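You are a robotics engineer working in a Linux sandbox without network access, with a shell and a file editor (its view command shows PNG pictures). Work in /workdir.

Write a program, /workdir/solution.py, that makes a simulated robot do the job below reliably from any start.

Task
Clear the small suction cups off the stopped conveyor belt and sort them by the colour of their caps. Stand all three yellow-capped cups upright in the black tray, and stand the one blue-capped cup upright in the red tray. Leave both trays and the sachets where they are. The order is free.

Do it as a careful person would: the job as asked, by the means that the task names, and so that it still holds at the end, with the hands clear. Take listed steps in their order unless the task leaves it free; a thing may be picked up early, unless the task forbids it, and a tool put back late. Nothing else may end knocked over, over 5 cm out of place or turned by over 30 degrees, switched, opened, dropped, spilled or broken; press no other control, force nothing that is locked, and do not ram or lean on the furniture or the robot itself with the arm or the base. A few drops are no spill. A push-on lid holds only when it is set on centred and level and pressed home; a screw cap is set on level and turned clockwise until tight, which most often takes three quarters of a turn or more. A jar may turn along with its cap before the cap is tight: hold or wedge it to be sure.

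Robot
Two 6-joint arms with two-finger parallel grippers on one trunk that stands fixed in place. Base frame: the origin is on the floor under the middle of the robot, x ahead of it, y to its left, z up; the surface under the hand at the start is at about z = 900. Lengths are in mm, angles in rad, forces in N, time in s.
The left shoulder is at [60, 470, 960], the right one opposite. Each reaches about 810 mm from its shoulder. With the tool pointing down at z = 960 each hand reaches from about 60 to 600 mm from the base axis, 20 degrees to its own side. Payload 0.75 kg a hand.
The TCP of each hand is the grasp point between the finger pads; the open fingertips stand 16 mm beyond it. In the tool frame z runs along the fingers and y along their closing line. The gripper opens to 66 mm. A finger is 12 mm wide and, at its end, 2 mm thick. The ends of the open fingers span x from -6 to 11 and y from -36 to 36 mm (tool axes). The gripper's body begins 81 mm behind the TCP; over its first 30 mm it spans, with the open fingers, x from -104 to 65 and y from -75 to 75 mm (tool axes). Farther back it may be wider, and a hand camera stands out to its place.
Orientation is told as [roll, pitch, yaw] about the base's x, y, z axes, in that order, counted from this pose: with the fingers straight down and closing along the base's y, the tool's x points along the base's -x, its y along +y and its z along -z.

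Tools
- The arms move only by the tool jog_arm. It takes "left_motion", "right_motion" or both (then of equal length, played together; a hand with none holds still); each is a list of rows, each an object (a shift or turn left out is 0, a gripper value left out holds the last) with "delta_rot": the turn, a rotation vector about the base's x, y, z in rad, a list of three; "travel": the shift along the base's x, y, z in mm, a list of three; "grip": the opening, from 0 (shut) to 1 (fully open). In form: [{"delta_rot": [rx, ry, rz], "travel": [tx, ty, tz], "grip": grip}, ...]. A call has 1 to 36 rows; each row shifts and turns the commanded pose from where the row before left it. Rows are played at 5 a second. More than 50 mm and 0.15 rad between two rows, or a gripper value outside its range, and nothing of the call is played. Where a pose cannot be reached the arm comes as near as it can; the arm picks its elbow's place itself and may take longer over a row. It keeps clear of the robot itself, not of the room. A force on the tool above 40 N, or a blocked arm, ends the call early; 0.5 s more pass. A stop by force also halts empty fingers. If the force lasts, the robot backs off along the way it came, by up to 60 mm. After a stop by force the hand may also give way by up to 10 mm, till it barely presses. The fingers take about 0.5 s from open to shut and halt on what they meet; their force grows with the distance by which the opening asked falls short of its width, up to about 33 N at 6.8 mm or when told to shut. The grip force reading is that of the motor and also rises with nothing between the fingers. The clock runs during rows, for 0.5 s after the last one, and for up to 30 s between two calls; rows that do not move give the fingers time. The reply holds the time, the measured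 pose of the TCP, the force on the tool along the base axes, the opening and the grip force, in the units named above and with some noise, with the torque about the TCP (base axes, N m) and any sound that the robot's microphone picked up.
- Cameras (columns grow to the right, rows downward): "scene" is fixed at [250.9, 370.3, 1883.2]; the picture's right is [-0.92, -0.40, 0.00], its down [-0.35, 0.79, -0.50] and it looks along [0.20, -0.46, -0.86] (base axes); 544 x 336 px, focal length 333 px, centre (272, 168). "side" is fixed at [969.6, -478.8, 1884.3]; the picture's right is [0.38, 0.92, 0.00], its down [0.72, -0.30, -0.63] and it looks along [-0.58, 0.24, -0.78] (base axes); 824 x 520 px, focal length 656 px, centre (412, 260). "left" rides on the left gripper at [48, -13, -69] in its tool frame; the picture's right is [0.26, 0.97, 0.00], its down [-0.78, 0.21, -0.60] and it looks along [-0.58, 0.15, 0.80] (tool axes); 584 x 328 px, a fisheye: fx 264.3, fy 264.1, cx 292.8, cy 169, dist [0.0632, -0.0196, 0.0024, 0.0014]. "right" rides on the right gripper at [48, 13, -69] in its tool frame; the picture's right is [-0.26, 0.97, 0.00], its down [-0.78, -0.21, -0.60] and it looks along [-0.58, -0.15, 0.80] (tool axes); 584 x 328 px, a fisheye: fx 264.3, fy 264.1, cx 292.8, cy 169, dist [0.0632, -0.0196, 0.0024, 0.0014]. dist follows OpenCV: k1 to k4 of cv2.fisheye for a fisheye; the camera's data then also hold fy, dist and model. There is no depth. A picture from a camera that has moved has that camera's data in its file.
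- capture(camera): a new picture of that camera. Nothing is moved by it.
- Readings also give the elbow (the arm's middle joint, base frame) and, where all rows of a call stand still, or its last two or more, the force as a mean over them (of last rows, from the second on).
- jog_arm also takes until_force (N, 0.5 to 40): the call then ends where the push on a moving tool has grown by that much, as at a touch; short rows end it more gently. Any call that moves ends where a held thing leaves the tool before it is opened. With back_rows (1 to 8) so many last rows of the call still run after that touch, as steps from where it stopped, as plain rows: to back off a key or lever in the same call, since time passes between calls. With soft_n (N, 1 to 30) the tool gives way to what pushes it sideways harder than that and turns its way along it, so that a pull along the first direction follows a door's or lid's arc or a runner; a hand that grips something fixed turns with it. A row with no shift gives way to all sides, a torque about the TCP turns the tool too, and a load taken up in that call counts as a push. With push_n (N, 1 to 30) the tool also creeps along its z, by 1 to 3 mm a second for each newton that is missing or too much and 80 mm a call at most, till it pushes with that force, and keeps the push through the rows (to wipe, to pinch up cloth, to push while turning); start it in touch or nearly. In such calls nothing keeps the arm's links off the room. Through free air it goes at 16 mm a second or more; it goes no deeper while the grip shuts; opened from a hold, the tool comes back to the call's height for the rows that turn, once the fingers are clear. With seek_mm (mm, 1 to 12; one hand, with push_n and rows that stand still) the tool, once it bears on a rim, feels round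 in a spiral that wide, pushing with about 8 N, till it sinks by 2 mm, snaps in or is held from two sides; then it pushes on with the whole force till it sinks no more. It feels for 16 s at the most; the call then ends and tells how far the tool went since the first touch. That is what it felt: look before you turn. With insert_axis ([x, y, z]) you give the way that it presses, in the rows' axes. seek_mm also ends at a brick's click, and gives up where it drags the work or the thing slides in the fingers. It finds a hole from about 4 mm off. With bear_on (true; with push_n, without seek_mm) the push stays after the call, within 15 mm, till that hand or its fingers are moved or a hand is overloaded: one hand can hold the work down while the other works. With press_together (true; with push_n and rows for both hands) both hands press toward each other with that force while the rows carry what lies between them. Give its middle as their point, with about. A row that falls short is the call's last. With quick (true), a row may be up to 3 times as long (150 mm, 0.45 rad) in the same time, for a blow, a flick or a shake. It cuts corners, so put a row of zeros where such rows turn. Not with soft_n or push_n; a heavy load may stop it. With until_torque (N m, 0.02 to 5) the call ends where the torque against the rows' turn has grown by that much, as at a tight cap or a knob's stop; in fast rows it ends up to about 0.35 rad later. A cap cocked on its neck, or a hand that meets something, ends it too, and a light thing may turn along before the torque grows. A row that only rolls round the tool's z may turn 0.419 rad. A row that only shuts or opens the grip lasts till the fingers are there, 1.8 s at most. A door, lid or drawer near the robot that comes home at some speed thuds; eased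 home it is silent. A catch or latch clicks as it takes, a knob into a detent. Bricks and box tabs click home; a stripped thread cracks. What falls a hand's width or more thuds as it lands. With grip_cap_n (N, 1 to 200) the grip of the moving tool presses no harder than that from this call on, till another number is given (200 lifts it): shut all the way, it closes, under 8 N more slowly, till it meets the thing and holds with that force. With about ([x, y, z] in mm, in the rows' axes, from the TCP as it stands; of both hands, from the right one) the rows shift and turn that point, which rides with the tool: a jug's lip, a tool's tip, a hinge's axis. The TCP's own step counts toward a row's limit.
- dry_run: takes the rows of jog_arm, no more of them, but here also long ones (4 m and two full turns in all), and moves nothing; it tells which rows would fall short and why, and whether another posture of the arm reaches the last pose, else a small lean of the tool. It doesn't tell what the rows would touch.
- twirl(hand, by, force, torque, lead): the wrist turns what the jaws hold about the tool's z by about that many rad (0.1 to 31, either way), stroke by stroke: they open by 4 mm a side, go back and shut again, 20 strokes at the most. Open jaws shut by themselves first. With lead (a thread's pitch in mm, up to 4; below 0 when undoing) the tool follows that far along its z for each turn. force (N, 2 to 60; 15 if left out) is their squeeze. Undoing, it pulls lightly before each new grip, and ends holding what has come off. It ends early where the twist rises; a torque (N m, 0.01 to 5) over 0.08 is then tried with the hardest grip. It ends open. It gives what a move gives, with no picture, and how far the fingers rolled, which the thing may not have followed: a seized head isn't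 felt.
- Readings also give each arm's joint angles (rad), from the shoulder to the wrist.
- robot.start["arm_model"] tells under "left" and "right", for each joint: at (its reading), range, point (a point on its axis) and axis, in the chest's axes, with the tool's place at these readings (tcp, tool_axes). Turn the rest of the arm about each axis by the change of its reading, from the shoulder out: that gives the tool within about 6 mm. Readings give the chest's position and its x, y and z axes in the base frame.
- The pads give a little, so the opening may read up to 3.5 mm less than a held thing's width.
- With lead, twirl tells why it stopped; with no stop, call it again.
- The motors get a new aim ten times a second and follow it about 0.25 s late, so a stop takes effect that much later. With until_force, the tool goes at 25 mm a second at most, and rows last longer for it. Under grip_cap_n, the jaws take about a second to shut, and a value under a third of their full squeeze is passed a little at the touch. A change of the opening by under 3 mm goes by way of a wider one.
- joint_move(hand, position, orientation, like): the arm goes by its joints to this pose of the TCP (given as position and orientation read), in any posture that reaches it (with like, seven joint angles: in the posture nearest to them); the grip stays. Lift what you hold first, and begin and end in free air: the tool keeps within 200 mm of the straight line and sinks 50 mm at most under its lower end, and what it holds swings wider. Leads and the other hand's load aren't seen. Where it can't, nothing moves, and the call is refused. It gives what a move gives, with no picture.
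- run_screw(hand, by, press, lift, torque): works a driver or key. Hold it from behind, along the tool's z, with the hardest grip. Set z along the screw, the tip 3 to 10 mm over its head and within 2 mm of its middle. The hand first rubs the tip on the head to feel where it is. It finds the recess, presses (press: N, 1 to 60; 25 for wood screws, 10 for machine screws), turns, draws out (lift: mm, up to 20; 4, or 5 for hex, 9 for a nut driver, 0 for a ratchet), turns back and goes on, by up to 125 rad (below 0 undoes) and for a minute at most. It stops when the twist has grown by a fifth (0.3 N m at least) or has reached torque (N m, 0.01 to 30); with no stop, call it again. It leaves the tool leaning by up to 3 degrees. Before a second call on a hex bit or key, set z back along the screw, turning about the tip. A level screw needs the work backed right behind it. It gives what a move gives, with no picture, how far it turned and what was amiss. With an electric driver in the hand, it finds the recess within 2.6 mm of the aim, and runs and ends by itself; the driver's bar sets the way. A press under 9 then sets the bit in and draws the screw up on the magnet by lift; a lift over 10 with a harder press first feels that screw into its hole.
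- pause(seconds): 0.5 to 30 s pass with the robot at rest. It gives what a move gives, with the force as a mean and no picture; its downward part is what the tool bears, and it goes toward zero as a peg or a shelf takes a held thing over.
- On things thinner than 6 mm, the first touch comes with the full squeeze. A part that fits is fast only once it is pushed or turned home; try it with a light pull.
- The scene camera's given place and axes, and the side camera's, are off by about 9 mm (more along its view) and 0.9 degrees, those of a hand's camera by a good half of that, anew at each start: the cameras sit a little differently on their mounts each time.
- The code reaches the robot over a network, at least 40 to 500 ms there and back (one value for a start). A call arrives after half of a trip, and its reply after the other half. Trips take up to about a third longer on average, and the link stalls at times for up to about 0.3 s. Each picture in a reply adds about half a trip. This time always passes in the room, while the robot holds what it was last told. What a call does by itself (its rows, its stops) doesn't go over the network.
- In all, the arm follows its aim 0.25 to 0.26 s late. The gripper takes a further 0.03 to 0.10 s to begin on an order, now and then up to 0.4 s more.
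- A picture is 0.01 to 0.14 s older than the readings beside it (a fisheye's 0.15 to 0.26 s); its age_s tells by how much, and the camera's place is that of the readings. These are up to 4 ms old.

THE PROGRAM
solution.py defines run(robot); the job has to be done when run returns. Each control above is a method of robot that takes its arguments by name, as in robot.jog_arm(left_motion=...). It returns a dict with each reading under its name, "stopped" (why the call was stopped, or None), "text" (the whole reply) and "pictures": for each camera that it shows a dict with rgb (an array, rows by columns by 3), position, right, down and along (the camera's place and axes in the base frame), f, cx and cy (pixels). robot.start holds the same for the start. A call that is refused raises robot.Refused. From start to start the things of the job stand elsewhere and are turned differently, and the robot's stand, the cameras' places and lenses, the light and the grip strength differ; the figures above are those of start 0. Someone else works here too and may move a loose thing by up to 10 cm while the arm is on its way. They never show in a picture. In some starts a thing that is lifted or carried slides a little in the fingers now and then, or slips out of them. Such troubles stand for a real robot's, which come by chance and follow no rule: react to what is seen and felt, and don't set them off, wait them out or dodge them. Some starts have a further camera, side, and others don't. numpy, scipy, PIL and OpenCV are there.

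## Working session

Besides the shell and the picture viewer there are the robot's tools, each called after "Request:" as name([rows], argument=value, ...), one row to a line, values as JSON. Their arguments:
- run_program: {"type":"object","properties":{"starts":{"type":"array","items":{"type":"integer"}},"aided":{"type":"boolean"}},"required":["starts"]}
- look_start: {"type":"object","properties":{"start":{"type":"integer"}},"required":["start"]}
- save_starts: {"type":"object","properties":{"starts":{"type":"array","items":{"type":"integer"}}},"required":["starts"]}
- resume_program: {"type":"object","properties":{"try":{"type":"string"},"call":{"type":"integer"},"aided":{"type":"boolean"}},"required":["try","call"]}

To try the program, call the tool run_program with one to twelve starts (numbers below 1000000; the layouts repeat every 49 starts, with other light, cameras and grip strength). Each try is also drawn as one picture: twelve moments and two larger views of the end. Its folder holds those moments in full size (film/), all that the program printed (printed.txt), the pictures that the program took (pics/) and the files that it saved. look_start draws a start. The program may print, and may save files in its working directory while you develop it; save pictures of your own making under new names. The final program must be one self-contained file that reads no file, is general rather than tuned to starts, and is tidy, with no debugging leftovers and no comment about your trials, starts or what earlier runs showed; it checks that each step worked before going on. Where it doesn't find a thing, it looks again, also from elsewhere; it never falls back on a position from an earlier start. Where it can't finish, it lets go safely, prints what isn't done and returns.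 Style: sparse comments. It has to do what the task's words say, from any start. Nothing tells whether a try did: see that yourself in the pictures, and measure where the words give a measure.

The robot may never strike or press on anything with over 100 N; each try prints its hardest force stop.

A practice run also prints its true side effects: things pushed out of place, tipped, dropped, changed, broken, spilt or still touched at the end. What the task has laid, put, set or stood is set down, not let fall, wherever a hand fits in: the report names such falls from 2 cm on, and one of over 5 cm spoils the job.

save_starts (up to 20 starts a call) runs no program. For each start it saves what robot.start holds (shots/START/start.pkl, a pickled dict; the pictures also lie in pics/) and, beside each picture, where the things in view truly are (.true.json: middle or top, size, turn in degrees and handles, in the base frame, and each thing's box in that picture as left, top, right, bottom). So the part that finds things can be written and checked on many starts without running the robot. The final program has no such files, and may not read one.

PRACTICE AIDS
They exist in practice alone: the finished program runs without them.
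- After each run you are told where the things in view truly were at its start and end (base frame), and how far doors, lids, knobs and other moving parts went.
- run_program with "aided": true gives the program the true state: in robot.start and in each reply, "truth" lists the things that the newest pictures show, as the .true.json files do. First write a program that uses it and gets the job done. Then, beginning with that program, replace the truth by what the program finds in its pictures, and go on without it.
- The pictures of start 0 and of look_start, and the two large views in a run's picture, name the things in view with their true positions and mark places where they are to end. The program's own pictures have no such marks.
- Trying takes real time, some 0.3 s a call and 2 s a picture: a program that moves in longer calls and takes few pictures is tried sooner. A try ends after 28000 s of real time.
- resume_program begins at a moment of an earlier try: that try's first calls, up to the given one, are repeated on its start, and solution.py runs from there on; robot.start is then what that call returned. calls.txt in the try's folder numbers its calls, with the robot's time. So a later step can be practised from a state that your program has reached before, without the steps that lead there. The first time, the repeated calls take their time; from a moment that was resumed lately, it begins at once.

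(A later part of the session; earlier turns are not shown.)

```bash
cd /workdir && cat src/35_cup.py src/40_arm.py
```

```text
def lying_axis(heading):
    """The axis of a fallen cup, from its skirt to its stud."""
    return lifted(np.stack([np.cos(heading), np.sin(heading)], -1) * np.sin(FALLEN_TILT), np.cos(FALLEN_TILT))


def resting_height(axis):
    """How high a cup's middle is when it touches the floor with that axis."""
    rings = CAP_SHAPE + [(SKIRT_RADIUS, -CAP_MIDDLE)]
    return max(radius * np.hypot(*axis[:2]) - height * axis[2] for radius, height in rings)


@dataclass(eq=False)
class Cup:
    colour: str
    xy: np.ndarray
    heading: float = None  # where the stud of a fallen cup points

    @property
    def fallen(self):
        return self.heading is not None

    @property
    def axis(self):
        return lying_axis(self.heading) if self.fallen else UP


class Patch:
    """The part of a close picture round one cup, against which poses of the whole cup are scored."""

    def __init__(self, view, colour, middle):
        self.view, self.middle, self.sight = view, middle, unit(middle - view.position)
        across = np.linalg.svd([self.sight])[2][1:]
        places = middle + plane_grid(((-26, 27),) * 2, 1.8, 0)[..., :2].reshape(-1, 2) @ across
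        self.rays = np.float32(unit(places - view.position))
        tint = colour_map(view.rgb, colour)
        self.tint = view.sample(tint, places[None])[0]
        field = edge_field(np.float32(log_brightness(view.rgb)), 1.5) * (cv2.dilate(tint, np.ones((5, 5))) < 0.5)
        self.edges = np.dstack([field.real, field.imag])

    def cap_overlap(self, middles, axes):
        """Intersection over union of the coloured patch and the part of the cap that would be in sight."""
        eye, axes = np.float32(self.view.position - middles), np.float32(axes)
        cos, reach, level = axes @ self.rays.T, eye @ self.rays.T, (eye * axes).sum(axis=1)[:, None]
        sin2 = 1.0001 - cos ** 2
        way = (level * cos - reach) / sin2
        height = level + way * cos
        apart2 = (eye ** 2).sum(axis=1)[:, None] + way * (2 * reach + way) - height ** 2

        def hits(radius, low, high):
            half = np.sqrt(np.maximum(radius ** 2 - apart2, 0) / sin2) * np.abs(cos)
            return (apart2 < radius ** 2) & (height + half > low) & (height - half < high)

        cap = hits(CAP_RADIUS, -9.5, 8) & ~np.where(level > 0, hits(7, 9, 16), hits(SKIRT_RADIUS, -21, -18))
        both = cap @ self.tint
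        return both / (cap.sum(axis=1) + self.tint.sum() - both + 1)

    def rim_share(self, middles, axes, blur):
        """How much of the skirt's rim would lie along edges in the picture."""
        first = unit(np.cross(axes, [0.36, 0.48, 0.8]))
        ring = circle(32) @ np.stack([first, np.cross(axes, first)], 1)
        pixels = self.view.project((middles - (CAP_MIDDLE - 0.5) * axes)[:, None] + SKIRT_RADIUS * ring)
        along = unit(np.roll(pixels, -1, 1) - np.roll(pixels, 1, 1)) @ [1, 1j]
        edges = sample(cv2.GaussianBlur(self.edges, (0, 0), blur), pixels) @ [1, 1j]
        return np.maximum(-(edges * along.conj() ** 2).real, 0).mean(axis=1)

    def fit(self, axis=None):
        """The best pose with that axis, or else on its side, by a random search that narrows: middle, axis, score."""
        random = np.random.default_rng(0)
        kept = 40 if axis is None else 15
        states = np.c_[np.tile(self.middle, (kept, 1)), np.linspace(0, 2 * np.pi, kept, endpoint=False)]
        for spread in (4.0, 3.0, 2.0, 1.5, 1.0, 0.6):
            states = np.repeat(states, 12, axis=0)
            states += spread * random.normal(size=states.shape) * [1, 1, 1, 0.05]
            states[:, :3] += 3 * spread * random.normal(size=(len(states), 1)) * self.sight
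            middles = states[:, :3]
            axes = lying_axis(states[:, 3]) if axis is None else np.tile(axis, (len(states), 1))
            scores = self.cap_overlap(middles, axes) + 0.7 * self.rim_share(middles, axes, max(spread / 2, 0.8))
            states = states[np.argsort(-scores)[:kept]]
        return middles[scores.argmax()], axes[scores.argmax()], scores.max()


def fit_cup(view, colour, guess):
    """The standing or fallen cup near the guess with its middle, or None."""
    patch = Patch(view, colour, guess)
    middle, _, standing = patch.fit(UP)
    lying, axis, fallen = patch.fit()
    middle, match = fit_cap(view, colour, middle, UP)
    note("fit", colour, guess, round(standing, 2), round(fallen, 2), round(match, 2), middle)  #D
    if fallen > max(standing + 0.15, 0.85):
        return Cup(colour, lying[:2], bearing(axis)), lying
    if match > 0.5 and standing > 0.6:
        return Cup(colour, middle[:2]), middle


def locate(view, colour, guess, axis):
    """The middle of a cup with a known axis, or None. The cap's outline tells it best unless the skirt is in front."""
    middle, _, score = Patch(view, colour, guess).fit(axis)
    if axis @ unit(view.position - middle) < -0.3:
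        note("locate", round(score, 2))  #D
        return middle if score > 0.7 else None
    middle, match = max((fit_cap(view, colour, start, axis) for start in (guess, middle)), key=lambda fit: fit[1])
    note("locate", round(score, 2), round(match, 2))  #D
    return middle if match > 0.42 else None


def see_cups(view):
    """The cups near a hand's camera, each with its middle."""
    cups = {}
    for colour in COUNT:
        mask = cv2.morphologyEx(np.uint8(colour_map(view.rgb, colour) > 0.3), cv2.MORPH_OPEN, np.ones((3, 3)))
        _, _, stats, centres = cv2.connectedComponentsWithStats(mask)
        for guess in view.on_plane(centres[1:][stats[1:, cv2.CC_STAT_AREA] > 60], BELT_Z + CAP_MIDDLE):
            away = np.linalg.norm(guess - view.position)
            cup, middle = away < 380 and fit_cup(view, colour, guess) or (None, None)
            if cup and abs(middle[2] - guess[2]) < 16 + 0.06 * away:
                cups[cup] = middle
    return cups


class Interrupted(Exception):
    """A step did not go as planned; the scene has to be looked at afresh."""


class Overloaded(Interrupted):
    """A move was stopped by the force that the motors felt."""


def tool_axes(heading, lean):
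    """Fingers down and leaning toward the heading, with their closing line level."""
    heading, lean = np.broadcast_arrays(heading, lean)
    turns = Rotation.from_euler("ZY", np.c_[heading.ravel(), -lean.ravel()]).as_matrix()
    return turns.reshape(heading.shape + (3, 3)) @ DOWNWARD


class Link:
    """The robot with its newest readings."""

    def __init__(self, robot):
        self.robot, self.reading = robot, robot.start
        self.casts = {camera: colour_cast(picture) for camera, picture in robot.start["pictures"].items()}

    def jog(self, hand, rows):
        try:
            self.reading = self.robot.jog_arm(**{hand + "_motion": rows})
        except self.robot.Refused as refusal:
            raise Interrupted(f"a move of the {hand} arm was refused: {refusal}")
        if self.reading["stopped"]:
            kind = Overloaded if "force" in self.reading["stopped"] else Interrupted
            raise kind(f"the {hand} arm {self.reading['stopped']}")

    def picture(self, camera):
        return self.robot.capture(camera=camera)["pictures"][camera]


class Arm:
    def __init__(self, link, hand):
        self.link, self.hand = link, hand
        start = link.reading
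        self.shoulder = start["chest position"] + start["arm_model"][hand]["point"][1] @ np.array(start["chest axes"])
        self.side = np.sign(self.shoulder[1])
        self.open_views = [tool_view(start["pictures"][hand], self.pose)]
        self.mount = self.open_views[0].position
        self.parked = False

    @property
    def pose(self):
        return read_pose(self.link.reading, self.hand)

    @property
    def position(self):
        return self.pose[0]

    @property
    def width(self):
        return self.link.reading[self.hand + "_width"]

    @property
    def holds(self):
        return 8 < self.width < 38

    def local(self, point):
        position, axes = self.pose
        return (point - position) @ axes

    def wrist(self, position, axes):
        """Where the wrist is from the shoulder when the tool has that pose."""
        return position - HAND_LENGTH * axes[..., 2] - self.shoulder

    def within_reach(self, position, axes, reach=REACH + 6):
        """The position, drawn in toward the shoulder if the wrist would be too far out."""
        wrist = self.wrist(position, axes)
        excess = np.hypot(*wrist[:2]) - np.sqrt(reach ** 2 - wrist[2] ** 2)
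        return position - max(excess, 0) * lifted(unit(wrist[:2]), 0.0)

    def twist(self, position, axes):
        """How far the hand is turned about the vertical from facing away from its shoulder."""
        angle = bearing(axes[..., 1]) - np.pi / 2 - bearing(self.wrist(position, axes))
        return (angle + np.pi) % (2 * np.pi) - np.pi

    def strain(self, position, axes):
        """A cost for poses near the end of the reach or with an awkward wrist."""
        wrist = self.wrist(position, axes)
        span = np.linalg.norm(wrist, axis=-1)
        bend = np.arccos(np.clip((span ** 2 + FOREARM ** 2 - UPPER_ARM ** 2) / (2 * span * FOREARM), -1, 1))
        slope = np.arcsin(wrist[..., 2] / span) - bend
        forearm = tool_axes(bearing(wrist), slope + np.pi / 2)
        under, aside, ahead = np.einsum("...i,...ij->j...", axes[..., 2], forearm)
        roll = np.degrees(np.abs(np.arctan2(aside, under - 0.08)))
        twist = np.degrees(np.abs(self.twist(position, axes)))
        limits = (span - REACH) * 10, roll - 55, twist - 138, np.degrees(np.arccos(ahead)) - 112
        return 0.05 * np.maximum(span - 550, 0) + 0.03 * (roll + twist) + np.maximum(limits, 0).sum(axis=0)

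    def shift(self, travel, rotation=np.zeros(3), step=35.0, rest=0, width=None):
        count = int(np.ceil(max(np.linalg.norm(travel) / step, np.linalg.norm(rotation) / 0.13, 1)))
        row = {"travel": (travel / count).tolist(), "delta_rot": (rotation / count).tolist()}
        if width is not None:
            row["grip"] = width / FULL_WIDTH
        rows = [row] * count + [{"travel": [0, 0, 0]}] * rest
        self.parked = False
        for first in range(0, len(rows), 36):
            self.link.jog(self.hand, rows[first:first + 36])
            note("   ", self.hand, self.link.reading["t"], "by", travel, "at", self.position, "w", self.width)  #D

    def move(self, position, axes=None, step=35.0, **options):
        """The soft joints leave the tool off its command, so each move is reckoned from the reading."""
        axes = self.pose[1] if axes is None else axes
        position = self.within_reach(position, axes)
        if abs(self.twist(position, axes) - self.twist(*self.pose)) > 2.6:
            # The shortest turn might lead round the back, where the wrist has its stop.
            half = (self.position + position) / 2
            self.move(half, tool_axes(bearing(half - self.shoulder), 0.4), step)
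        for tries_left in range(5, -1, -1):
            now, axes_now = self.pose
            try:
                return self.shift(position - now, Rotation.from_matrix(axes @ axes_now.T).as_rotvec(), step, **options)
            except Overloaded:
                note("#overload", self.position, np.degrees(self.link.reading[self.hand + "_joint angles"]))  #D
                # Joint friction alone stops a stretched arm at times; near the belt it may be a real touch.
                if not tries_left or position[2] < self.position[2] < BELT_Z + 70:
                    raise
                step = 8.0

    def rise(self, z, **options):
        """Go up without stretching the arm further."""
        reach = max(np.linalg.norm(self.wrist(*self.pose)), REACH - 25)
        for _ in range(3):
            position, axes = self.pose
            if position[2] < z - 5:
                self.move(self.within_reach(lifted(position, z), axes, reach), **options)

    def lower(self, z):
        """Go down in small steps till the hand no longer follows, which should be at that height."""
        heights = [self.position[2]]
        while heights[-1] > z - 16 and len(heights) < 60:
            self.shift(-4 * UP)
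            heights.append(self.position[2])
            # Friction can hold the arm for a few steps, so an early halt has to last longer.
            count = 3 if heights[-1] < z + 7 else 5
            if len(heights) > count and heights[-1 - count] - heights[-1] < 1.2 * count:
                note("contact", round(heights[-1] - z, 1), -np.diff(heights), self.link.reading[self.hand + "_wrist_force"])  #D
                return self.shift(3 * count * UP)
        raise Interrupted("the cup found no floor")

    def grip(self, width):
        self.shift(np.zeros(3), width=width, rest=1)

    def park(self):
        if not self.parked:
            self.rise(BELT_Z + 130)
            heading = -0.7 * self.side
            place = lifted(self.shoulder[:2] + turn2(heading) @ [220, 0], BELT_Z + 210)
            self.move(place, tool_axes(heading, 0.0), step=45, width=FULL_WIDTH)
            self.parked = True

    def look(self):
        picture = self.link.picture(self.hand)
        if self.width > FULL_WIDTH - 1 and len(self.open_views) < 3:
            self.open_views.append(tool_view(picture, self.pose))
            mount, score = fit_mount(self.open_views, FULL_WIDTH)
            note("mount", self.hand, mount, score)  #D
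            if score > 0.35:
                self.mount = mount
        view = View(picture, self.link.casts[self.hand])
        position, axes = self.pose
        view.position = position + axes @ self.mount
        return view

    def balls(self):
        """Balls that cover the arm, as middles and radii."""
        position, axes = self.pose
        elbow = np.array(self.link.reading[self.hand + "_elbow"], float)
        wrist = self.shoulder + self.wrist(position, axes)
        joints = [self.shoulder - 60 * UP, self.shoulder, elbow, wrist, position - 110 * axes[:, 2], position]
        chain = np.c_[joints, [75, 60, 55, 50, 95, 35]]
        return np.vstack([np.linspace(a, b, 8) for a, b in zip(chain, chain[1:])])
```

```bash
cd /workdir && cat src/50_plan.py src/60_scene.py
```

```text
@dataclass
class Transfer:
    """A cup's way in one grasp: into its tray, or by an offset to a stop with other tool axes."""
    score: float
    cup: Cup
    arm: Arm
    axes: np.ndarray
    lean: int = None
    offset: np.ndarray = None
    end_axes: np.ndarray = None


def hand_balls(side, width):
    """The low parts of a hand as balls in the tool frame: camera, motor, finger rail and fingers."""
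    balls = [(53, -14 * side, -76, 16)] + [(x, y, -97, 17) for x in (-90, -55) for y in (-20, 20)]
    balls += [(26, y, -86, 13) for y in range(-62, 63, 31)]
    for back in range(0, 64, 7):
        for x in (-1 - 0.37 * back, 9 + 0.25 * back):
            for y in (width / 2, width / 2 + min(2 + 0.4 * back, 24)):
                balls += [(x, y, 15.5 - back, 0), (x, -y, 15.5 - back, 0)]
    return np.array(balls, float)


def gap(beside, above):
    return np.hypot(np.maximum(beside, 0), np.maximum(above, 0)) + np.minimum(np.maximum(beside, above), 0)


def both(first, second):
    """The score of two steps together: the worse one decides."""
    return np.minimum(first, second) + 0.05 * np.maximum(first, second)


def best_index(scores):
    return np.unravel_index(np.argmax(scores), scores.shape)


class Layout:
    """Where the cups and trays stand, and how a hand fits between them."""

    def __init__(self, cups, trays):
        self.cups, self.trays = cups, trays

    def floor(self, xy):
        inside = np.max([tray.depth(xy) for tray in self.trays.values()], axis=0) > 0
        return BELT_Z + TRAY_FLOOR * inside

    def is_sorted(self, cup):
        tray = self.trays.get(TRAY_OF[cup.colour])
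        return tray is not None and tray.depth(cup.xy) > RIM_WIDTH

    def clearance(self, points, radii, cup):
        """The least gap between balls and everything but that cup; a rim's place is less sure than a cup's."""
        gaps = []
        for other in self.cups:
            if other is not cup:
                apart = np.linalg.norm(points[..., :2] - other.xy, axis=-1)
                above = points[..., 2] - self.floor(other.xy)
                gaps += [gap(apart - radius, above - top) for radius, top in (FALLEN_STEPS if other.fallen else CUP_STEPS)]
        for tray in self.trays.values():
            beside = np.abs(tray.depth(points) - RIM_WIDTH / 2) - RIM_WIDTH / 2
            gaps.append(gap(0.6 * beside, points[..., 2] - BELT_Z - RIM_HEIGHT))
        return (np.min(gaps, axis=0) - radii).min(axis=-1)

    def room(self, cup, spots):
        """How much room the cup itself would have on each spot."""
        ring = circle(24) * (FALLEN_STEPS if cup.fallen else CUP_STEPS)[0][0]
        return self.clearance(lifted(spots[:, None] + ring, BELT_Z + TRAY_FLOOR), 0, cup)[:, None, None]

    def scores(self, arm, cup, spots, axes, picking):
        """How well the hand fits round the cup on each spot, for a table of tool axes."""
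        tcp = lifted(spots, self.floor(spots) + resting_height(cup.axis))[:, None, None] - axes @ HOLD
        axes = np.broadcast_to(axes, tcp.shape + (3,))
        strain = arm.strain(tcp, axes)
        fit = strain < 38
        balls = hand_balls(arm.side, PICK_WIDTH if picking else RELEASE_WIDTH)
        if picking:
            balls = np.vstack([balls - [0, 0, back, 0] for back in (0, 16, 32)])
        points = tcp[fit][:, None] + balls[:, :3] @ axes[fit].swapaxes(1, 2)
        over_belt = (points[..., 2] - balls[:, 3] - BELT_Z)[:, balls[:, 3] > 0].min(axis=1)
        scores = np.full(fit.shape, -99.0)
        scores[fit] = np.minimum(np.minimum(self.clearance(points, balls[:, 3], cup), over_belt), 20) - strain[fit]
        return scores

    def postures(self, arm, cup, spots, picking):
        """For a standing cup on each spot and for each lean, the score and the tool axes of the best heading."""
        axes = tool_axes(bearing(spots - arm.shoulder[:2])[:, None, None] + TURNS, LEANS[:, None])
        scores = self.scores(arm, cup, spots, axes, picking) - 4 * np.abs(LEANS[:, None] - 0.45)
        if not picking:
            scores = np.minimum(scores, self.room(cup, spots))
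        best = scores.argmax(axis=-1)[..., None]
        return np.take_along_axis(scores, best, 2)[..., 0], np.take_along_axis(axes, best[..., None, None], 2)[:, :, 0]

    def tray_spots(self, cup):
        tray = self.trays[TRAY_OF[cup.colour]]
        return tray.xy + np.array([(x, y) for x in (-24, 0, 24) for y in range(-54, 55, 18)]) @ turn2(-tray.yaw)

    def belt_spots(self):
        """Spots on the belt between the two trays."""
        first, second = (tray.xy for tray in self.trays.values())
        across = turn2(np.pi / 2) @ unit(second - first)
        spots = np.array([first + share * (second - first) + aside * across
                          for share in np.linspace(0.2, 0.8, 13) for aside in np.linspace(-70, 70, 7)])
        return spots[np.max([tray.depth(spots) for tray in self.trays.values()], axis=0) < -30]

    def drops(self, arm, cup):
        """For each lean, the best way to stand the cup in its tray: scores, spots and tool axes.

        A row along the tray's middle is filled from the far end.
        """
        tray, spots = self.trays[TRAY_OF[cup.colour]], self.tray_spots(cup)
        far = -54 if tray.local(arm.shoulder)[1] > 0 else 54
        row = {0: 0} if COUNT[cup.colour] == 1 else {far: 0, 0: 3, -far: 2}
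        taken = [tray.local(c.xy)[1] for c in self.cups if c is not cup and tray.depth(c.xy) > 0]
        row = {y: cost for y, cost in row.items() if all(abs(y - t) > 30 for t in taken)} or row
        costs = np.min([0.12 * np.linalg.norm(tray.local(spots) - [0, y], axis=1) + row[y] for y in row], axis=0)
        scores, axes = self.postures(arm, cup, spots, False)
        best, leans = np.argmax(scores - costs[:, None], axis=0), np.arange(len(LEANS))
        return scores[best, leans] - costs[best] / 2, spots[best], axes[best, leans]

    def ways_standing(self, arms, cups):
        """Transfers straight into the trays, and if none is good, to a spot from where that can be done."""
        picks = {(cup, arm): self.postures(arm, cup, cup.xy[None], True) for cup in cups for arm in arms}
        drops = {(cup, arm): self.drops(arm, cup)[0] for cup in cups for arm in arms}
        ways = []
        for (cup, arm), (scores, axes) in picks.items():
            total = both(scores[0], drops[cup, arm])
            ways.append(Transfer(total.max(), cup, arm, axes[0, total.argmax()], total.argmax()))
        spots = self.belt_spots()
        if any(way.score > 5 for way in ways) or not len(spots):
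            return ways
        for cup in cups:
            onward = np.max([both(self.postures(arm, cup, spots, True)[0], drops[cup, arm]) for arm in arms], axis=(0, 2))
            for arm in arms:
                (scores, axes), (ends, end_axes) = picks[cup, arm], self.postures(arm, cup, spots, False)
                total = both(both(scores, ends), onward[:, None]) - 4
                spot, lean = best_index(total)
                ways.append(Transfer(total.max(), cup, arm, axes[0, lean], None, spots[spot] - cup.xy, end_axes[spot, lean]))
        return ways

    def ways_fallen(self, arms, cup):
        """Transfers that stand a fallen cup up by leaning the hand over, or first lay it where that can be done."""
        offsets = np.vstack([cup.xy, self.belt_spots(), self.tray_spots(cup)]) - cup.xy
        turns = np.radians(np.arange(0, 360, 15))[:, None]
        axes = tool_axes(cup.heading + turns, WIDE_LEANS)
        room = self.room(cup, cup.xy + offsets) + 8
        room[0] = 99
        ways, grasps, onward = [], [], -99
        for arm in arms:
            fits = np.minimum(self.scores(arm, cup, cup.xy + offsets, axes, True), room)
            for sign, flip in ((1, 0), (-1, len(turns) // 2)):
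                # The closing fingers line up a cup that lies a little askew.
                skew = np.arccos(sign * np.cos(turns))
                picks = fits[0] - 20 * skew - 99 * (skew > 0.6)
                tilts = np.abs(FALLEN_TILT - sign * (WIDE_LEANS - WIDE_LEANS[:, None]))
                stands = fits.max(axis=(0, 1)) - 6 * tilts - 99 * (tilts > 0.5)
                onward = np.maximum(onward, np.roll(both(fits, stands.max(axis=1)).max(axis=2), flip, axis=1))
                grasps.append((arm, fits, picks, flip))
                total = both(picks, stands.max(axis=1))
                first, lean = best_index(total)
                end = stands[lean].argmax()
                spot, heading = best_index(fits[..., end])
                ways.append(Transfer(total.max(), cup, arm, axes[first, lean], None, offsets[spot], axes[heading, end]))
        if any(way.score > 3 for way in ways):
            return ways
        for arm, fits, picks, flip in grasps:
            total = both(both(fits, picks.max(axis=0)), np.roll(onward, flip, axis=1)[..., None]) - 4
            spot, heading, lean = best_index(total)
            first = picks[:, lean].argmax()
            ways.append(Transfer(total.max(), cup, arm, axes[first, lean], None, offsets[spot], axes[heading, lean]))
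        return ways

    def plan(self, arms, cups):
        """The best next transfer for one of these cups, or None."""
        ways = self.ways_standing(arms, [cup for cup in cups if not cup.fallen])
        ways += [way for cup in cups if cup.fallen for way in self.ways_fallen(arms, cup)]
        return max((way for way in ways if way.score > -30), key=lambda way: way.score, default=None)


def nearest(cups, colour, xy, within):
    near = [cup for cup in cups if cup.colour == colour and dist(cup.xy, xy) < within]
    return min(near, key=lambda cup: dist(cup.xy, xy), default=None)


def align(cups, others, limit):
    """The shift that lays the most cups onto the others, and how many those are."""
    best, best_count, best_value = np.zeros(2), 0, 0.0
    for shift in [b.xy - a.xy for a in cups for b in others if a.colour == b.colour and dist(a.xy, b.xy) < limit]:
        pairs = [(cup, nearest(others, cup.colour, cup.xy + shift, 16)) for cup in cups]
        shifts = [other.xy - cup.xy for cup, other in pairs if other]
        value = len(shifts) - 0.9 * np.linalg.norm(shift) / limit
        if value > best_value:
            best, best_count, best_value = np.mean(shifts, axis=0), len(shifts), value
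    return best, best_count


def merge_cups(sightings):
    """Join what several pictures show, and keep the surest cups of each colour."""
    groups = []
    for cup, weight in sightings:
        same = [g for g in groups if g[0][0].colour == cup.colour and dist(g[0][0].xy, cup.xy) < 25]
        if same:
            same[0].append((cup, weight))
        else:
            groups.append([(cup, weight)])
    groups.sort(key=lambda group: -sum(weight for _, weight in group))
    cups = [Cup(group[0][0].colour, np.mean([cup.xy for cup, _ in group], axis=0)) for group in groups]
    return [cup for colour, count in COUNT.items() for cup in [c for c in cups if c.colour == colour][:count]]


def merge_trays(trays):
    best = max(trays, key=lambda tray: tray.score)
    return replace(best, xy=np.mean([tray.xy for tray in trays if dist(tray.xy, best.xy) < 35], axis=0))


class FixedCamera:
    """A fixed camera is not quite where it is said to be; shift corrects the places that it gives."""

    def __init__(self, name):
        self.name, self.shift, self.trays = name, np.zeros(2), {}

    def view(self, link, arms):
        view = View(link.picture(self.name), link.casts[self.name])
        hidden = np.zeros(view.rgb.shape[:2], np.uint8)
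        for *middle, radius in np.vstack([arm.balls() for arm in arms]):
            size = view.focal[0] * radius / max((middle - view.position) @ view.axes[2], 100)
            cv2.circle(hidden, np.int32(view.project(np.array(middle))).tolist(), int(size), 1, -1)
        return view, hidden == 0


class Scene(Layout):
    """The layout as the cameras show it, with the cups that were stood and the places where a pick failed."""

    def __init__(self, link, arms):
        super().__init__([], {})
        self.link, self.arms = link, arms
        self.cameras = [FixedCamera(name) for name in ("side", "scene") if name in link.casts]
        self.stood, self.failed = [], []

    def failures(self, cup):
        return sum(dist(cup.xy, other.xy) < 12 for other in self.failed)

    def lacking(self, colour):
        return COUNT[colour] - sum(cup.colour == colour for cup in self.cups)

    def complete(self):
        return len(self.trays) == len(TRAY_SIZE) and not any(self.lacking(colour) for colour in COUNT)

    def correct(self, shift):
        """Take over from a hand's camera how far the fixed cameras are off."""
        for camera in self.cameras:
            camera.shift = camera.shift + shift
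        for thing in [*{*self.cups, *self.stood, *self.failed}, *self.trays.values()]:
            thing.xy = thing.xy + shift

    def put_tray(self, tray):
        """Note a tray's place; the cups in it have gone along if it was moved."""
        before = self.trays.get(tray.colour)
        if before and dist(before.xy, tray.xy) > 18:
            for cup in {*self.cups, *self.stood}:
                if before.depth(cup.xy) > 0:
                    cup.xy = cup.xy + tray.xy - before.xy
        self.trays[tray.colour] = tray

    def survey(self):
        for arm in self.arms:
            arm.park()
        sightings, trays = [], {colour: [] for colour in TRAY_SIZE}
        for camera in self.cameras:
            view, visible = camera.view(self.link, self.arms)
            sightings.append([(Cup(colour, xy + camera.shift), share)
                              for colour in COUNT for xy, share in find_caps(view, colour)])
            for colour in TRAY_SIZE:
                tray = find_tray(view, visible, colour, camera.trays.get(colour))
                note(camera.name, colour, tray.xy + camera.shift, np.degrees(tray.yaw).round(), round(tray.score, 2))  #D
                camera.trays.pop(colour, None)
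                if tray.score > 0.4:
                    camera.trays[colour] = tray
                    trays[colour].append((camera, tray))
        if len(sightings) == 2:
            shift, count = align(*([cup for cup, _ in seen] for seen in sightings), 70)
            for camera, seen, part in zip(self.cameras, sightings, (0.5, -0.5)):
                if count >= 2:
                    camera.shift = camera.shift + part * shift
                    for cup, _ in seen:
                        cup.xy = cup.xy + part * shift
        for colour, found in trays.items():
            if found:
                self.put_tray(merge_trays([replace(t, xy=t.xy + c.shift) for c, t in found]))
            else:
                self.trays.pop(colour, None)
        fallen = [cup for cup in self.cups if cup.fallen]
        self.cups = merge_cups([(cup, share) for cup, share in sum(sightings, []) if self.failures(cup) < 3])
        for cup in self.cups:
            cup.heading = (nearest(fallen, cup.colour, cup.xy, 22) or cup).heading
        if not self.complete():
            self.search()
        still = [nearest(self.cups, cup.colour, cup.xy, 22) for cup in self.stood]
        self.stood = [cup for cup in self.cups if cup in still and self.is_sorted(cup)]
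        note("survey", self.link.reading["t"], [(c.colour[0], c.xy, c in self.stood, c.heading and round(np.degrees(c.heading))) for c in self.cups],  #D
             [(t.colour, t.xy) for t in self.trays.values()], [c.shift for c in self.cameras])  #D

    def search(self):
        """Look along the belt with the hands' cameras for what the fixed ones did not show."""
        for arm in self.arms:
            for heading in -arm.side * np.array([0.8, 0.45, 0.1]):
                if not self.complete():
                    arm.move(lifted(arm.shoulder[:2] + turn2(heading) @ [470, 0], BELT_Z + 170),
                             tool_axes(heading, 0.1), rest=1)
                    self.add_seen(arm.look())
            arm.park()

    def add_seen(self, view):
        for cup in see_cups(view):
            note("search", cup)  #D
            on_belt = all(lo < c < hi for c, (lo, hi) in zip(cup.xy, AREA))
            if on_belt and self.lacking(cup.colour) and not nearest(self.cups, cup.colour, cup.xy, 32):
                self.cups.append(cup)
        for colour in TRAY_SIZE.keys() - self.trays.keys():
            tray = find_tray(view, np.ones(view.rgb.shape[:2], bool), colour)
            note("search", tray)  #D
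            if tray.score > 0.45:
                self.trays[colour] = tray

    def follow_trays(self):
        """Look past the arms whether a tray has been moved since the survey."""
        views, changed = [camera.view(self.link, self.arms) for camera in self.cameras], False
        for colour, tray in self.trays.items():
            gain, moved = 0.0, []
            for camera, (view, visible) in zip(self.cameras, views):
                if colour in camera.trays:
                    before = camera.trays[colour]
                    now, kept = find_tray(view, visible, colour, before), find_tray(view, visible, colour, before, 8)
                    note("follow", camera.name, colour, now.xy - before.xy, round(now.score, 2), round(kept.score, 2))  #D
                    if now.score > 0.4:
                        gain = max(gain, now.score - kept.score)
                        moved.append((camera, now))
            if gain > 0.15:
                self.put_tray(merge_trays([replace(t, xy=t.xy + c.shift) for c, t in moved]))
                changed |= dist(tray.xy, self.trays[colour].xy) > 10
        return changed

    def recognise(self, cup, seen):
        """Which of the cups that a hand's camera shows is this one: its neighbours should lie right too."""
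        def support(found):
            shift = found.xy - cup.xy
            matches = {nearest(seen, c.colour, c.xy + shift, 10 + 0.18 * dist(c.xy, cup.xy)) for c in self.cups}
            return len(matches - {None}) - np.linalg.norm(shift) / 30

        # Far off, it may have been moved; if a new survey says no, then the fixed cameras are off.
        within = 60 if self.failures(cup) else 24
        return max((c for c in seen if c.colour == cup.colour and dist(c.xy, cup.xy) < within), key=support, default=None)
```

```bash
cd /workdir && cat src/70_job.py src/99_dev.py dev/knock.py dev/ev.py
```

```text
class Load:
    """A cup in a hand, with its middle and axis in the tool frame."""

    def __init__(self, arm, cup, height_error):
        self.arm, self.cup, self.height_error = arm, cup, height_error
        self.middle, self.axis = HOLD, unit(cup.axis @ arm.pose[1] * [1, 0, 1])

    def check(self):
        """See whether the cup is still there and how far it has slid in the fingers; gives its middle."""
        position, axes = self.arm.pose
        middle = locate(self.arm.look(), self.cup.colour, position + axes @ self.middle, axes @ self.axis)
        note("held", None if middle is None else self.arm.local(middle) - HOLD, self.arm.width)  #D
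        if not self.arm.holds:
            raise Interrupted(f"the {self.cup.colour} cup slipped out")
        if middle is not None and np.all(np.abs(self.arm.local(middle) - HOLD) < (25, 7, 25)):
            self.middle = self.arm.local(middle)
        return position + axes @ self.middle

    def above(self, spot, z, axes):
        """Where the tool is when the cup's lowest point is over that spot at that height."""
        return lifted(spot, z + self.height_error + resting_height(axes @ self.axis)) - axes @ self.middle

    def lift(self):
        for _ in range(2):
            self.arm.rise(self.above(self.cup.xy, BELT_Z + CARRY, self.arm.pose[1])[2], step=15)
            before = self.middle
            self.check()
            if np.linalg.norm(self.middle - before) < 6:
                return

    def carry(self, spot, axes):
        self.arm.move(self.above(spot, BELT_Z + CARRY, axes), axes, step=25, rest=1)

    def set_down(self, spot, floor, axes):
        """Lower the cup till it rests, let go and draw back; gives the cup as it is then seen."""
        arm, colour = self.arm, self.cup.colour
        self.check()
        arm.move(self.above(spot, floor + 30, axes), axes, step=15)
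        arm.move(self.above(spot, floor + 14, axes), axes, step=10)
        arm.lower(self.above(spot, floor, axes)[2])
        middle = self.check()
        if arm.position[2] > self.above(spot, floor + 14, axes)[2]:
            raise Interrupted(f"the {colour} cup met something")
        arm.grip(RELEASE_WIDTH)
        arm.move(arm.position + 25 * UP, step=10)
        arm.move(middle - 60 * axes[:, 2], step=15, rest=1)
        found = fit_cup(arm.look(), colour, middle)
        note("stood", found, found and found[1] - middle)  #D
        if found is None or np.linalg.norm(found[1] - middle) > 30:
            raise Interrupted(f"the {colour} cup is not seen where it was set")
        return found[0]


class Job:
    def __init__(self, robot):
        self.link = Link(robot)
        self.arms = [Arm(self.link, hand) for hand in HANDS]
        self.scene = Scene(self.link, self.arms)

    def approach(self, arm, cup, axes):
        """Find the cup with the hand's camera from some way off; gives its middle and the tool axes for it."""
        middle = lifted(cup.xy, self.scene.floor(cup.xy) + resting_height(cup.axis))
        arm.move(middle - axes @ HOLD - 135 * axes[:, 2], axes, rest=1)
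        seen = see_cups(arm.look())
        found = self.scene.recognise(cup, seen)
        note("hover", [(c.colour, m, c.heading and round(np.degrees(c.heading))) for c, m in seen.items()], found and found.xy - cup.xy)  #D
        if found is None:
            raise Interrupted(f"the {cup.colour} cup is not where it was")
        self.scene.correct(found.xy - cup.xy)
        planned = replace(cup)
        cup.heading = found.heading
        if cup.axis @ planned.axis < 0.9:
            raise Interrupted(f"the {cup.colour} cup {'lies on its side' if cup.fallen else 'stands after all'}")
        if cup.fallen:
            axes = turn((cup.heading - planned.heading) * UP) @ axes
        if arm.strain(seen[found] - axes @ HOLD, axes) > 70:
            raise Interrupted(f"the {cup.colour} cup is farther out than it seemed")
        return seen[found], axes

    def pick(self, arm, cup, axes):
        """Steer the fingers round the cap by the hand's camera, and close them."""
        middle, axes = self.approach(arm, cup, axes)
        for away, gain in [(55, 1), (18, 1), (0, 0.9)] + [(0, 0.7)] * 5:
            position, aim = arm.position, axes if away > 18 else arm.pose[1]
            way = middle + 1.5 * UP - aim @ HOLD - away * aim[:, 2] - position
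            arm.move(position + gain * way, aim, step=20, rest=1, width=PICK_WIDTH)
            before, middle = middle, locate(arm.look(), cup.colour, middle, cup.axis)
            if middle is None or np.linalg.norm(middle - before) > 7 + away / 4:
                note("lost", middle, before)  #D
                raise Interrupted(f"the {cup.colour} cup has moved")
            off = arm.local(middle + 1.5 * UP) - HOLD
            note("close", away, middle, "off", off)  #D
            if np.all(np.abs(off) < (3, 4, 3.5)):
                break
        if np.any(np.abs(off) > (5, 7, 5)):
            raise Interrupted("the fingers did not get round the cap")
        self.scene.correct(middle[:2] - cup.xy)
        arm.grip(0.0)
        if not 22 < arm.width < 31:
            arm.grip(PICK_WIDTH)
            raise Interrupted(f"the fingers did not get hold of the {cup.colour} cup")
        return Load(arm, cup, middle[2] - self.scene.floor(cup.xy) - resting_height(cup.axis))

    def bring(self, load, transfer):
        """Carry the cup over its place, following a tray that is moved; gives the spot and the tool axes."""
        if transfer.offset is not None:
            spot = load.cup.xy + transfer.offset
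            load.carry(spot, transfer.end_axes)
            return spot, transfer.end_axes
        for _ in range(3):
            _, spots, axes = self.scene.drops(load.arm, load.cup)
            note("to", spots[transfer.lean], _[transfer.lean])  #D
            load.carry(spots[transfer.lean], axes[transfer.lean])
            if not self.scene.follow_trays():
                return spots[transfer.lean], axes[transfer.lean]
        raise Interrupted("the trays do not stay in place")

    def transfer(self, transfer):
        arm, cup = transfer.arm, transfer.cup
        load = self.pick(arm, cup, transfer.axes)
        first_axes = arm.pose[1]
        try:
            load.lift()
            spot, axes = self.bring(load, transfer)
            found = load.set_down(spot, self.scene.floor(spot), axes)
        except Interrupted:
            if arm.holds:
                load.lift()
                load.carry(cup.xy, first_axes)
                load.set_down(cup.xy, self.scene.floor(cup.xy), first_axes)
            raise
        cup.xy, cup.heading = found.xy, found.heading
        if not cup.fallen:
            self.scene.stood.append(cup)

    def let_go(self, arm):
        """Open the hand, but only once a cup in it rests on something, and lift it clear."""
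        with suppress(Interrupted):
            if arm.holds:
                arm.lower(BELT_Z + CAP_MIDDLE + 5)
        with suppress(Interrupted):
            arm.grip(max(RELEASE_WIDTH, arm.width))
            arm.rise(BELT_Z + 130, step=15)

    def next_transfer(self):
        """What to do next, with cups that have given trouble last; None when nothing can be done."""
        scene = self.scene
        if len(scene.trays) < len(TRAY_SIZE):
            return None
        todo = [cup for cup in scene.cups if cup not in scene.stood]
        return (scene.plan(self.arms, [cup for cup in todo if scene.failures(cup) < 3])
                or scene.plan(self.arms, [cup for cup in todo if scene.failures(cup) < 6]))

    def work(self):
        idle = 0
        for rounds_left in range(30, -1, -1):
            transfer = None
            try:
                self.scene.survey()
                if len(self.scene.stood) == sum(COUNT.values()) or idle == 2 or not rounds_left:
                    return
                transfer = self.next_transfer()
                idle = 0 if transfer else idle + 1
                if transfer:
                    note("PLAN", transfer.cup.colour, transfer.cup.xy, transfer.arm.hand, round(transfer.score), "lean", np.degrees(np.arccos(-transfer.axes[2, 2])).round(), "twist", np.degrees(transfer.arm.twist(lifted(transfer.cup.xy, 920), transfer.axes)).round(), transfer.offset, transfer.cup.fallen and np.degrees(np.arccos((transfer.end_axes @ transfer.axes.T @ transfer.cup.axis)[2])).round())  #D
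                    self.transfer(transfer)
            except Interrupted as reason:
                print(f"Looking again: {reason}.")
                if transfer:
                    self.scene.failed.append(transfer.cup)
                    self.let_go(transfer.arm)

    def report(self):
        for colour, count in COUNT.items():
            done = sum(cup.colour == colour for cup in self.scene.stood)
            verdict = "Done" if done == count else "Not done"
            print(f"{verdict}: {done} of {count} {colour}-capped cups seen standing in the {TRAY_OF[colour]} tray.")


def run(robot):
    job = Job(robot)
    job.work()
    job.report()


import pickle as _pickle, traceback as _tb
np.set_printoptions(precision=1, suppress=True, linewidth=250)
_LOG = []


def note(*a):
    with open("notes.txt", "a") as f:
        _print(*[str(x).replace("array", "") for x in a], file=f)


_print = print


def print(*a):
    note(*a)
    _print(*a)


class _Rec:
    def __init__(s, robot, hide):
        s._r, s.Refused, s._hide = robot, robot.Refused, hide
        s.start = dict(robot.start)
        if hide:
            s.start["pictures"] = {k: v for k, v in s.start["pictures"].items() if k != "side"}
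        _LOG.append(("start", {}, s._pack(robot.start)))

    def _pack(s, r):
        r = dict(r)
        if "pictures" in r:
            r["pictures"] = {k: dict(v, rgb=cv2.imencode(".png", v["rgb"])[1]) for k, v in r["pictures"].items()}
        return r

    def __getattr__(s, name):
        def call(**kw):
            r = getattr(s._r, name)(**kw)
            _LOG.append((name, kw, s._pack(r)))
            return r
        return call


_run = run


def run(robot):
    try:
        _run(_Rec(robot, HIDE_SIDE))
    except Exception:
        print(_tb.format_exc())
    _pickle.dump(_LOG, open("log.pkl", "wb"))


HIDE_SIDE = False


def _topple(job, rng, count):
    done = []
    for _ in range(count):
        job.scene.survey()
        todo = [c for c in job.scene.cups if not any(dist(c.xy, d) < 60 for d in done)]
        if not todo:
            break
        t = job.scene.plan(job.arms, [todo[rng.integers(len(todo))]])
        if t is None or t.score < 0:
            continue
        arm = t.arm
        try:
            job.pick(arm, t.cup, t.axes)
            arm.rise(BELT_Z + 110, step=15)
            tilt = np.arccos(-t.axes[2, 2])
            spots = np.vstack([job.scene.belt_spots()] * 2 + [job.scene.tray_spots(replace(t.cup, colour=c))[6:15] for c in COUNT])
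            spots = spots[(job.scene.room(t.cup, spots)[:, 0, 0] > 12) & (np.linalg.norm(spots - arm.shoulder[:2], axis=1) < 660)]
            spot = spots[rng.integers(len(spots))]
            done.append(spot)
            axes = tool_axes(bearing(spot - arm.shoulder[:2]) + rng.uniform(-0.7, 0.7), 0.9)
            arm.move(lifted(spot, BELT_Z + 120), axes)
            roll = rng.choice([-1, 1]) * rng.uniform(1.9, 2.3)
            arm.shift(np.zeros(3), roll * axes[:, 2])
            arm.shift((BELT_Z + 75 - arm.position[2]) * UP, step=15)
            arm.grip(50)
            arm.shift(70 * UP)
            arm.shift(np.zeros(3), -roll * axes[:, 2])
        except Interrupted as e:
            print("knock", e)
            job.scene.failed.append(t.cup)
            job.let_go(arm)


def _run(robot):
    job = Job(robot)
    _topple(job, np.random.default_rng(int(robot.start["left_position"][0] * 10 + robot.start["right_position"][0] * 100)), 2)
    print("toppled:", [(t["centre"], t["tilt"]) for t in job.link.reading["truth"] if "cup" in t["name"] and t["tilt"] > 20])
    job.scene.failed = []
    job.work()
    job.report()
"""events from the truth in an aided log"""
import pickle,sys,glob,re,numpy as np
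from scipy.spatial.transform import Rotation as Ro
np.set_printoptions(precision=0,suppress=True,linewidth=200)
R0=np.diag([-1.,1,-1])
for d in sorted(glob.glob(f'/workdir/runs/{sys.argv[1]}*')):
    try: L=pickle.load(open(d+'/log.pkl','rb'))
    except Exception as e: print(d,'no log'); continue
    txt=open((glob.glob(d+'/notes.txt')+[d+'/printed.txt'])[0]).read().splitlines()
    print('==',d.split('/')[-1],len(L),'calls; plans',[l.split()[1][0]+re.search('(left|right) (-?\d+)',l)[0][0]+re.search('(left|right) (-?\d+)',l)[2] for l in txt if l.startswith('PLAN')])
    for l in txt:
        if not re.match(r'\s+(left|right) |side|scene|survey|PLAN|Done|search|mount|hover|close|held|to |follow|contact|stood',l): print('   !',l[:200])
    prev={}; inh={}; 
    for k,(name,kw,r) in enumerate(L):
        if 'truth' not in r or 'left_position' not in r: continue
        cur=[(t['name'].split()[0][:6],np.array(t['centre']),t.get('tilt',0),t['yaw']) for t in r['truth'] if 'centre' in t and ('cup' in t['name'] or 'tray' in t['name'] or 'sachet' in t['name'])]
        P={h:(np.array(r[h+'_position']),Ro.from_euler('xyz',r[h+'_orientation']).as_matrix()@R0,r[h+'_width']) for h in('left','right')}
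        for n,c,tilt,yaw in cur:
            h=min(P,key=lambda h:np.linalg.norm(P[h][0]-c)); dd=np.linalg.norm(P[h][0]-c)
            if dd<30 and 15<P[h][2]<33 and n in ('yellow','blue-c'):
                loc=(c-P[h][0])@P[h][1]
                if h in inh and np.linalg.norm(loc-inh[h])>5: print(f'   slide call {k} t {r["t"]}',n,loc-inh[h],'tilt',tilt,'z',c[2]); inh[h]=loc
                inh.setdefault(h,loc)
                if tilt>7: print(f'   heldtilt call {k}',tilt)
            else:
                old=[o for o in prev.get(n,[])]
                if old and len(old)>=sum(x[0]==n for x in cur):
                    o=min(old,key=lambda o:np.linalg.norm(o-c))
                    if np.linalg.norm(o-c)>3.5 and not(n=='weed' and np.linalg.norm(o-c)>120): print(f'   moved call {k} t {r["t"]}',n,o,'->',c,'tilt',tilt,'hand',h,round(dd),'w',P[h][2])
        for h in P:
            if not 15<P[h][2]<33: inh.pop(h,None)
        for n in set(x[0] for x in cur):
            new=[x[1] for x in cur if x[0]==n]
            if len(new)>=len(prev.get(n,[])): prev[n]=new
            else:
                old=list(prev[n])
                for c in new: old.pop(int(np.argmin([np.linalg.norm(o-c) for o in old])))
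                prev[n]=new+old
        if r['stopped']: print(f'   STOP call {k}',r['stopped'])
```

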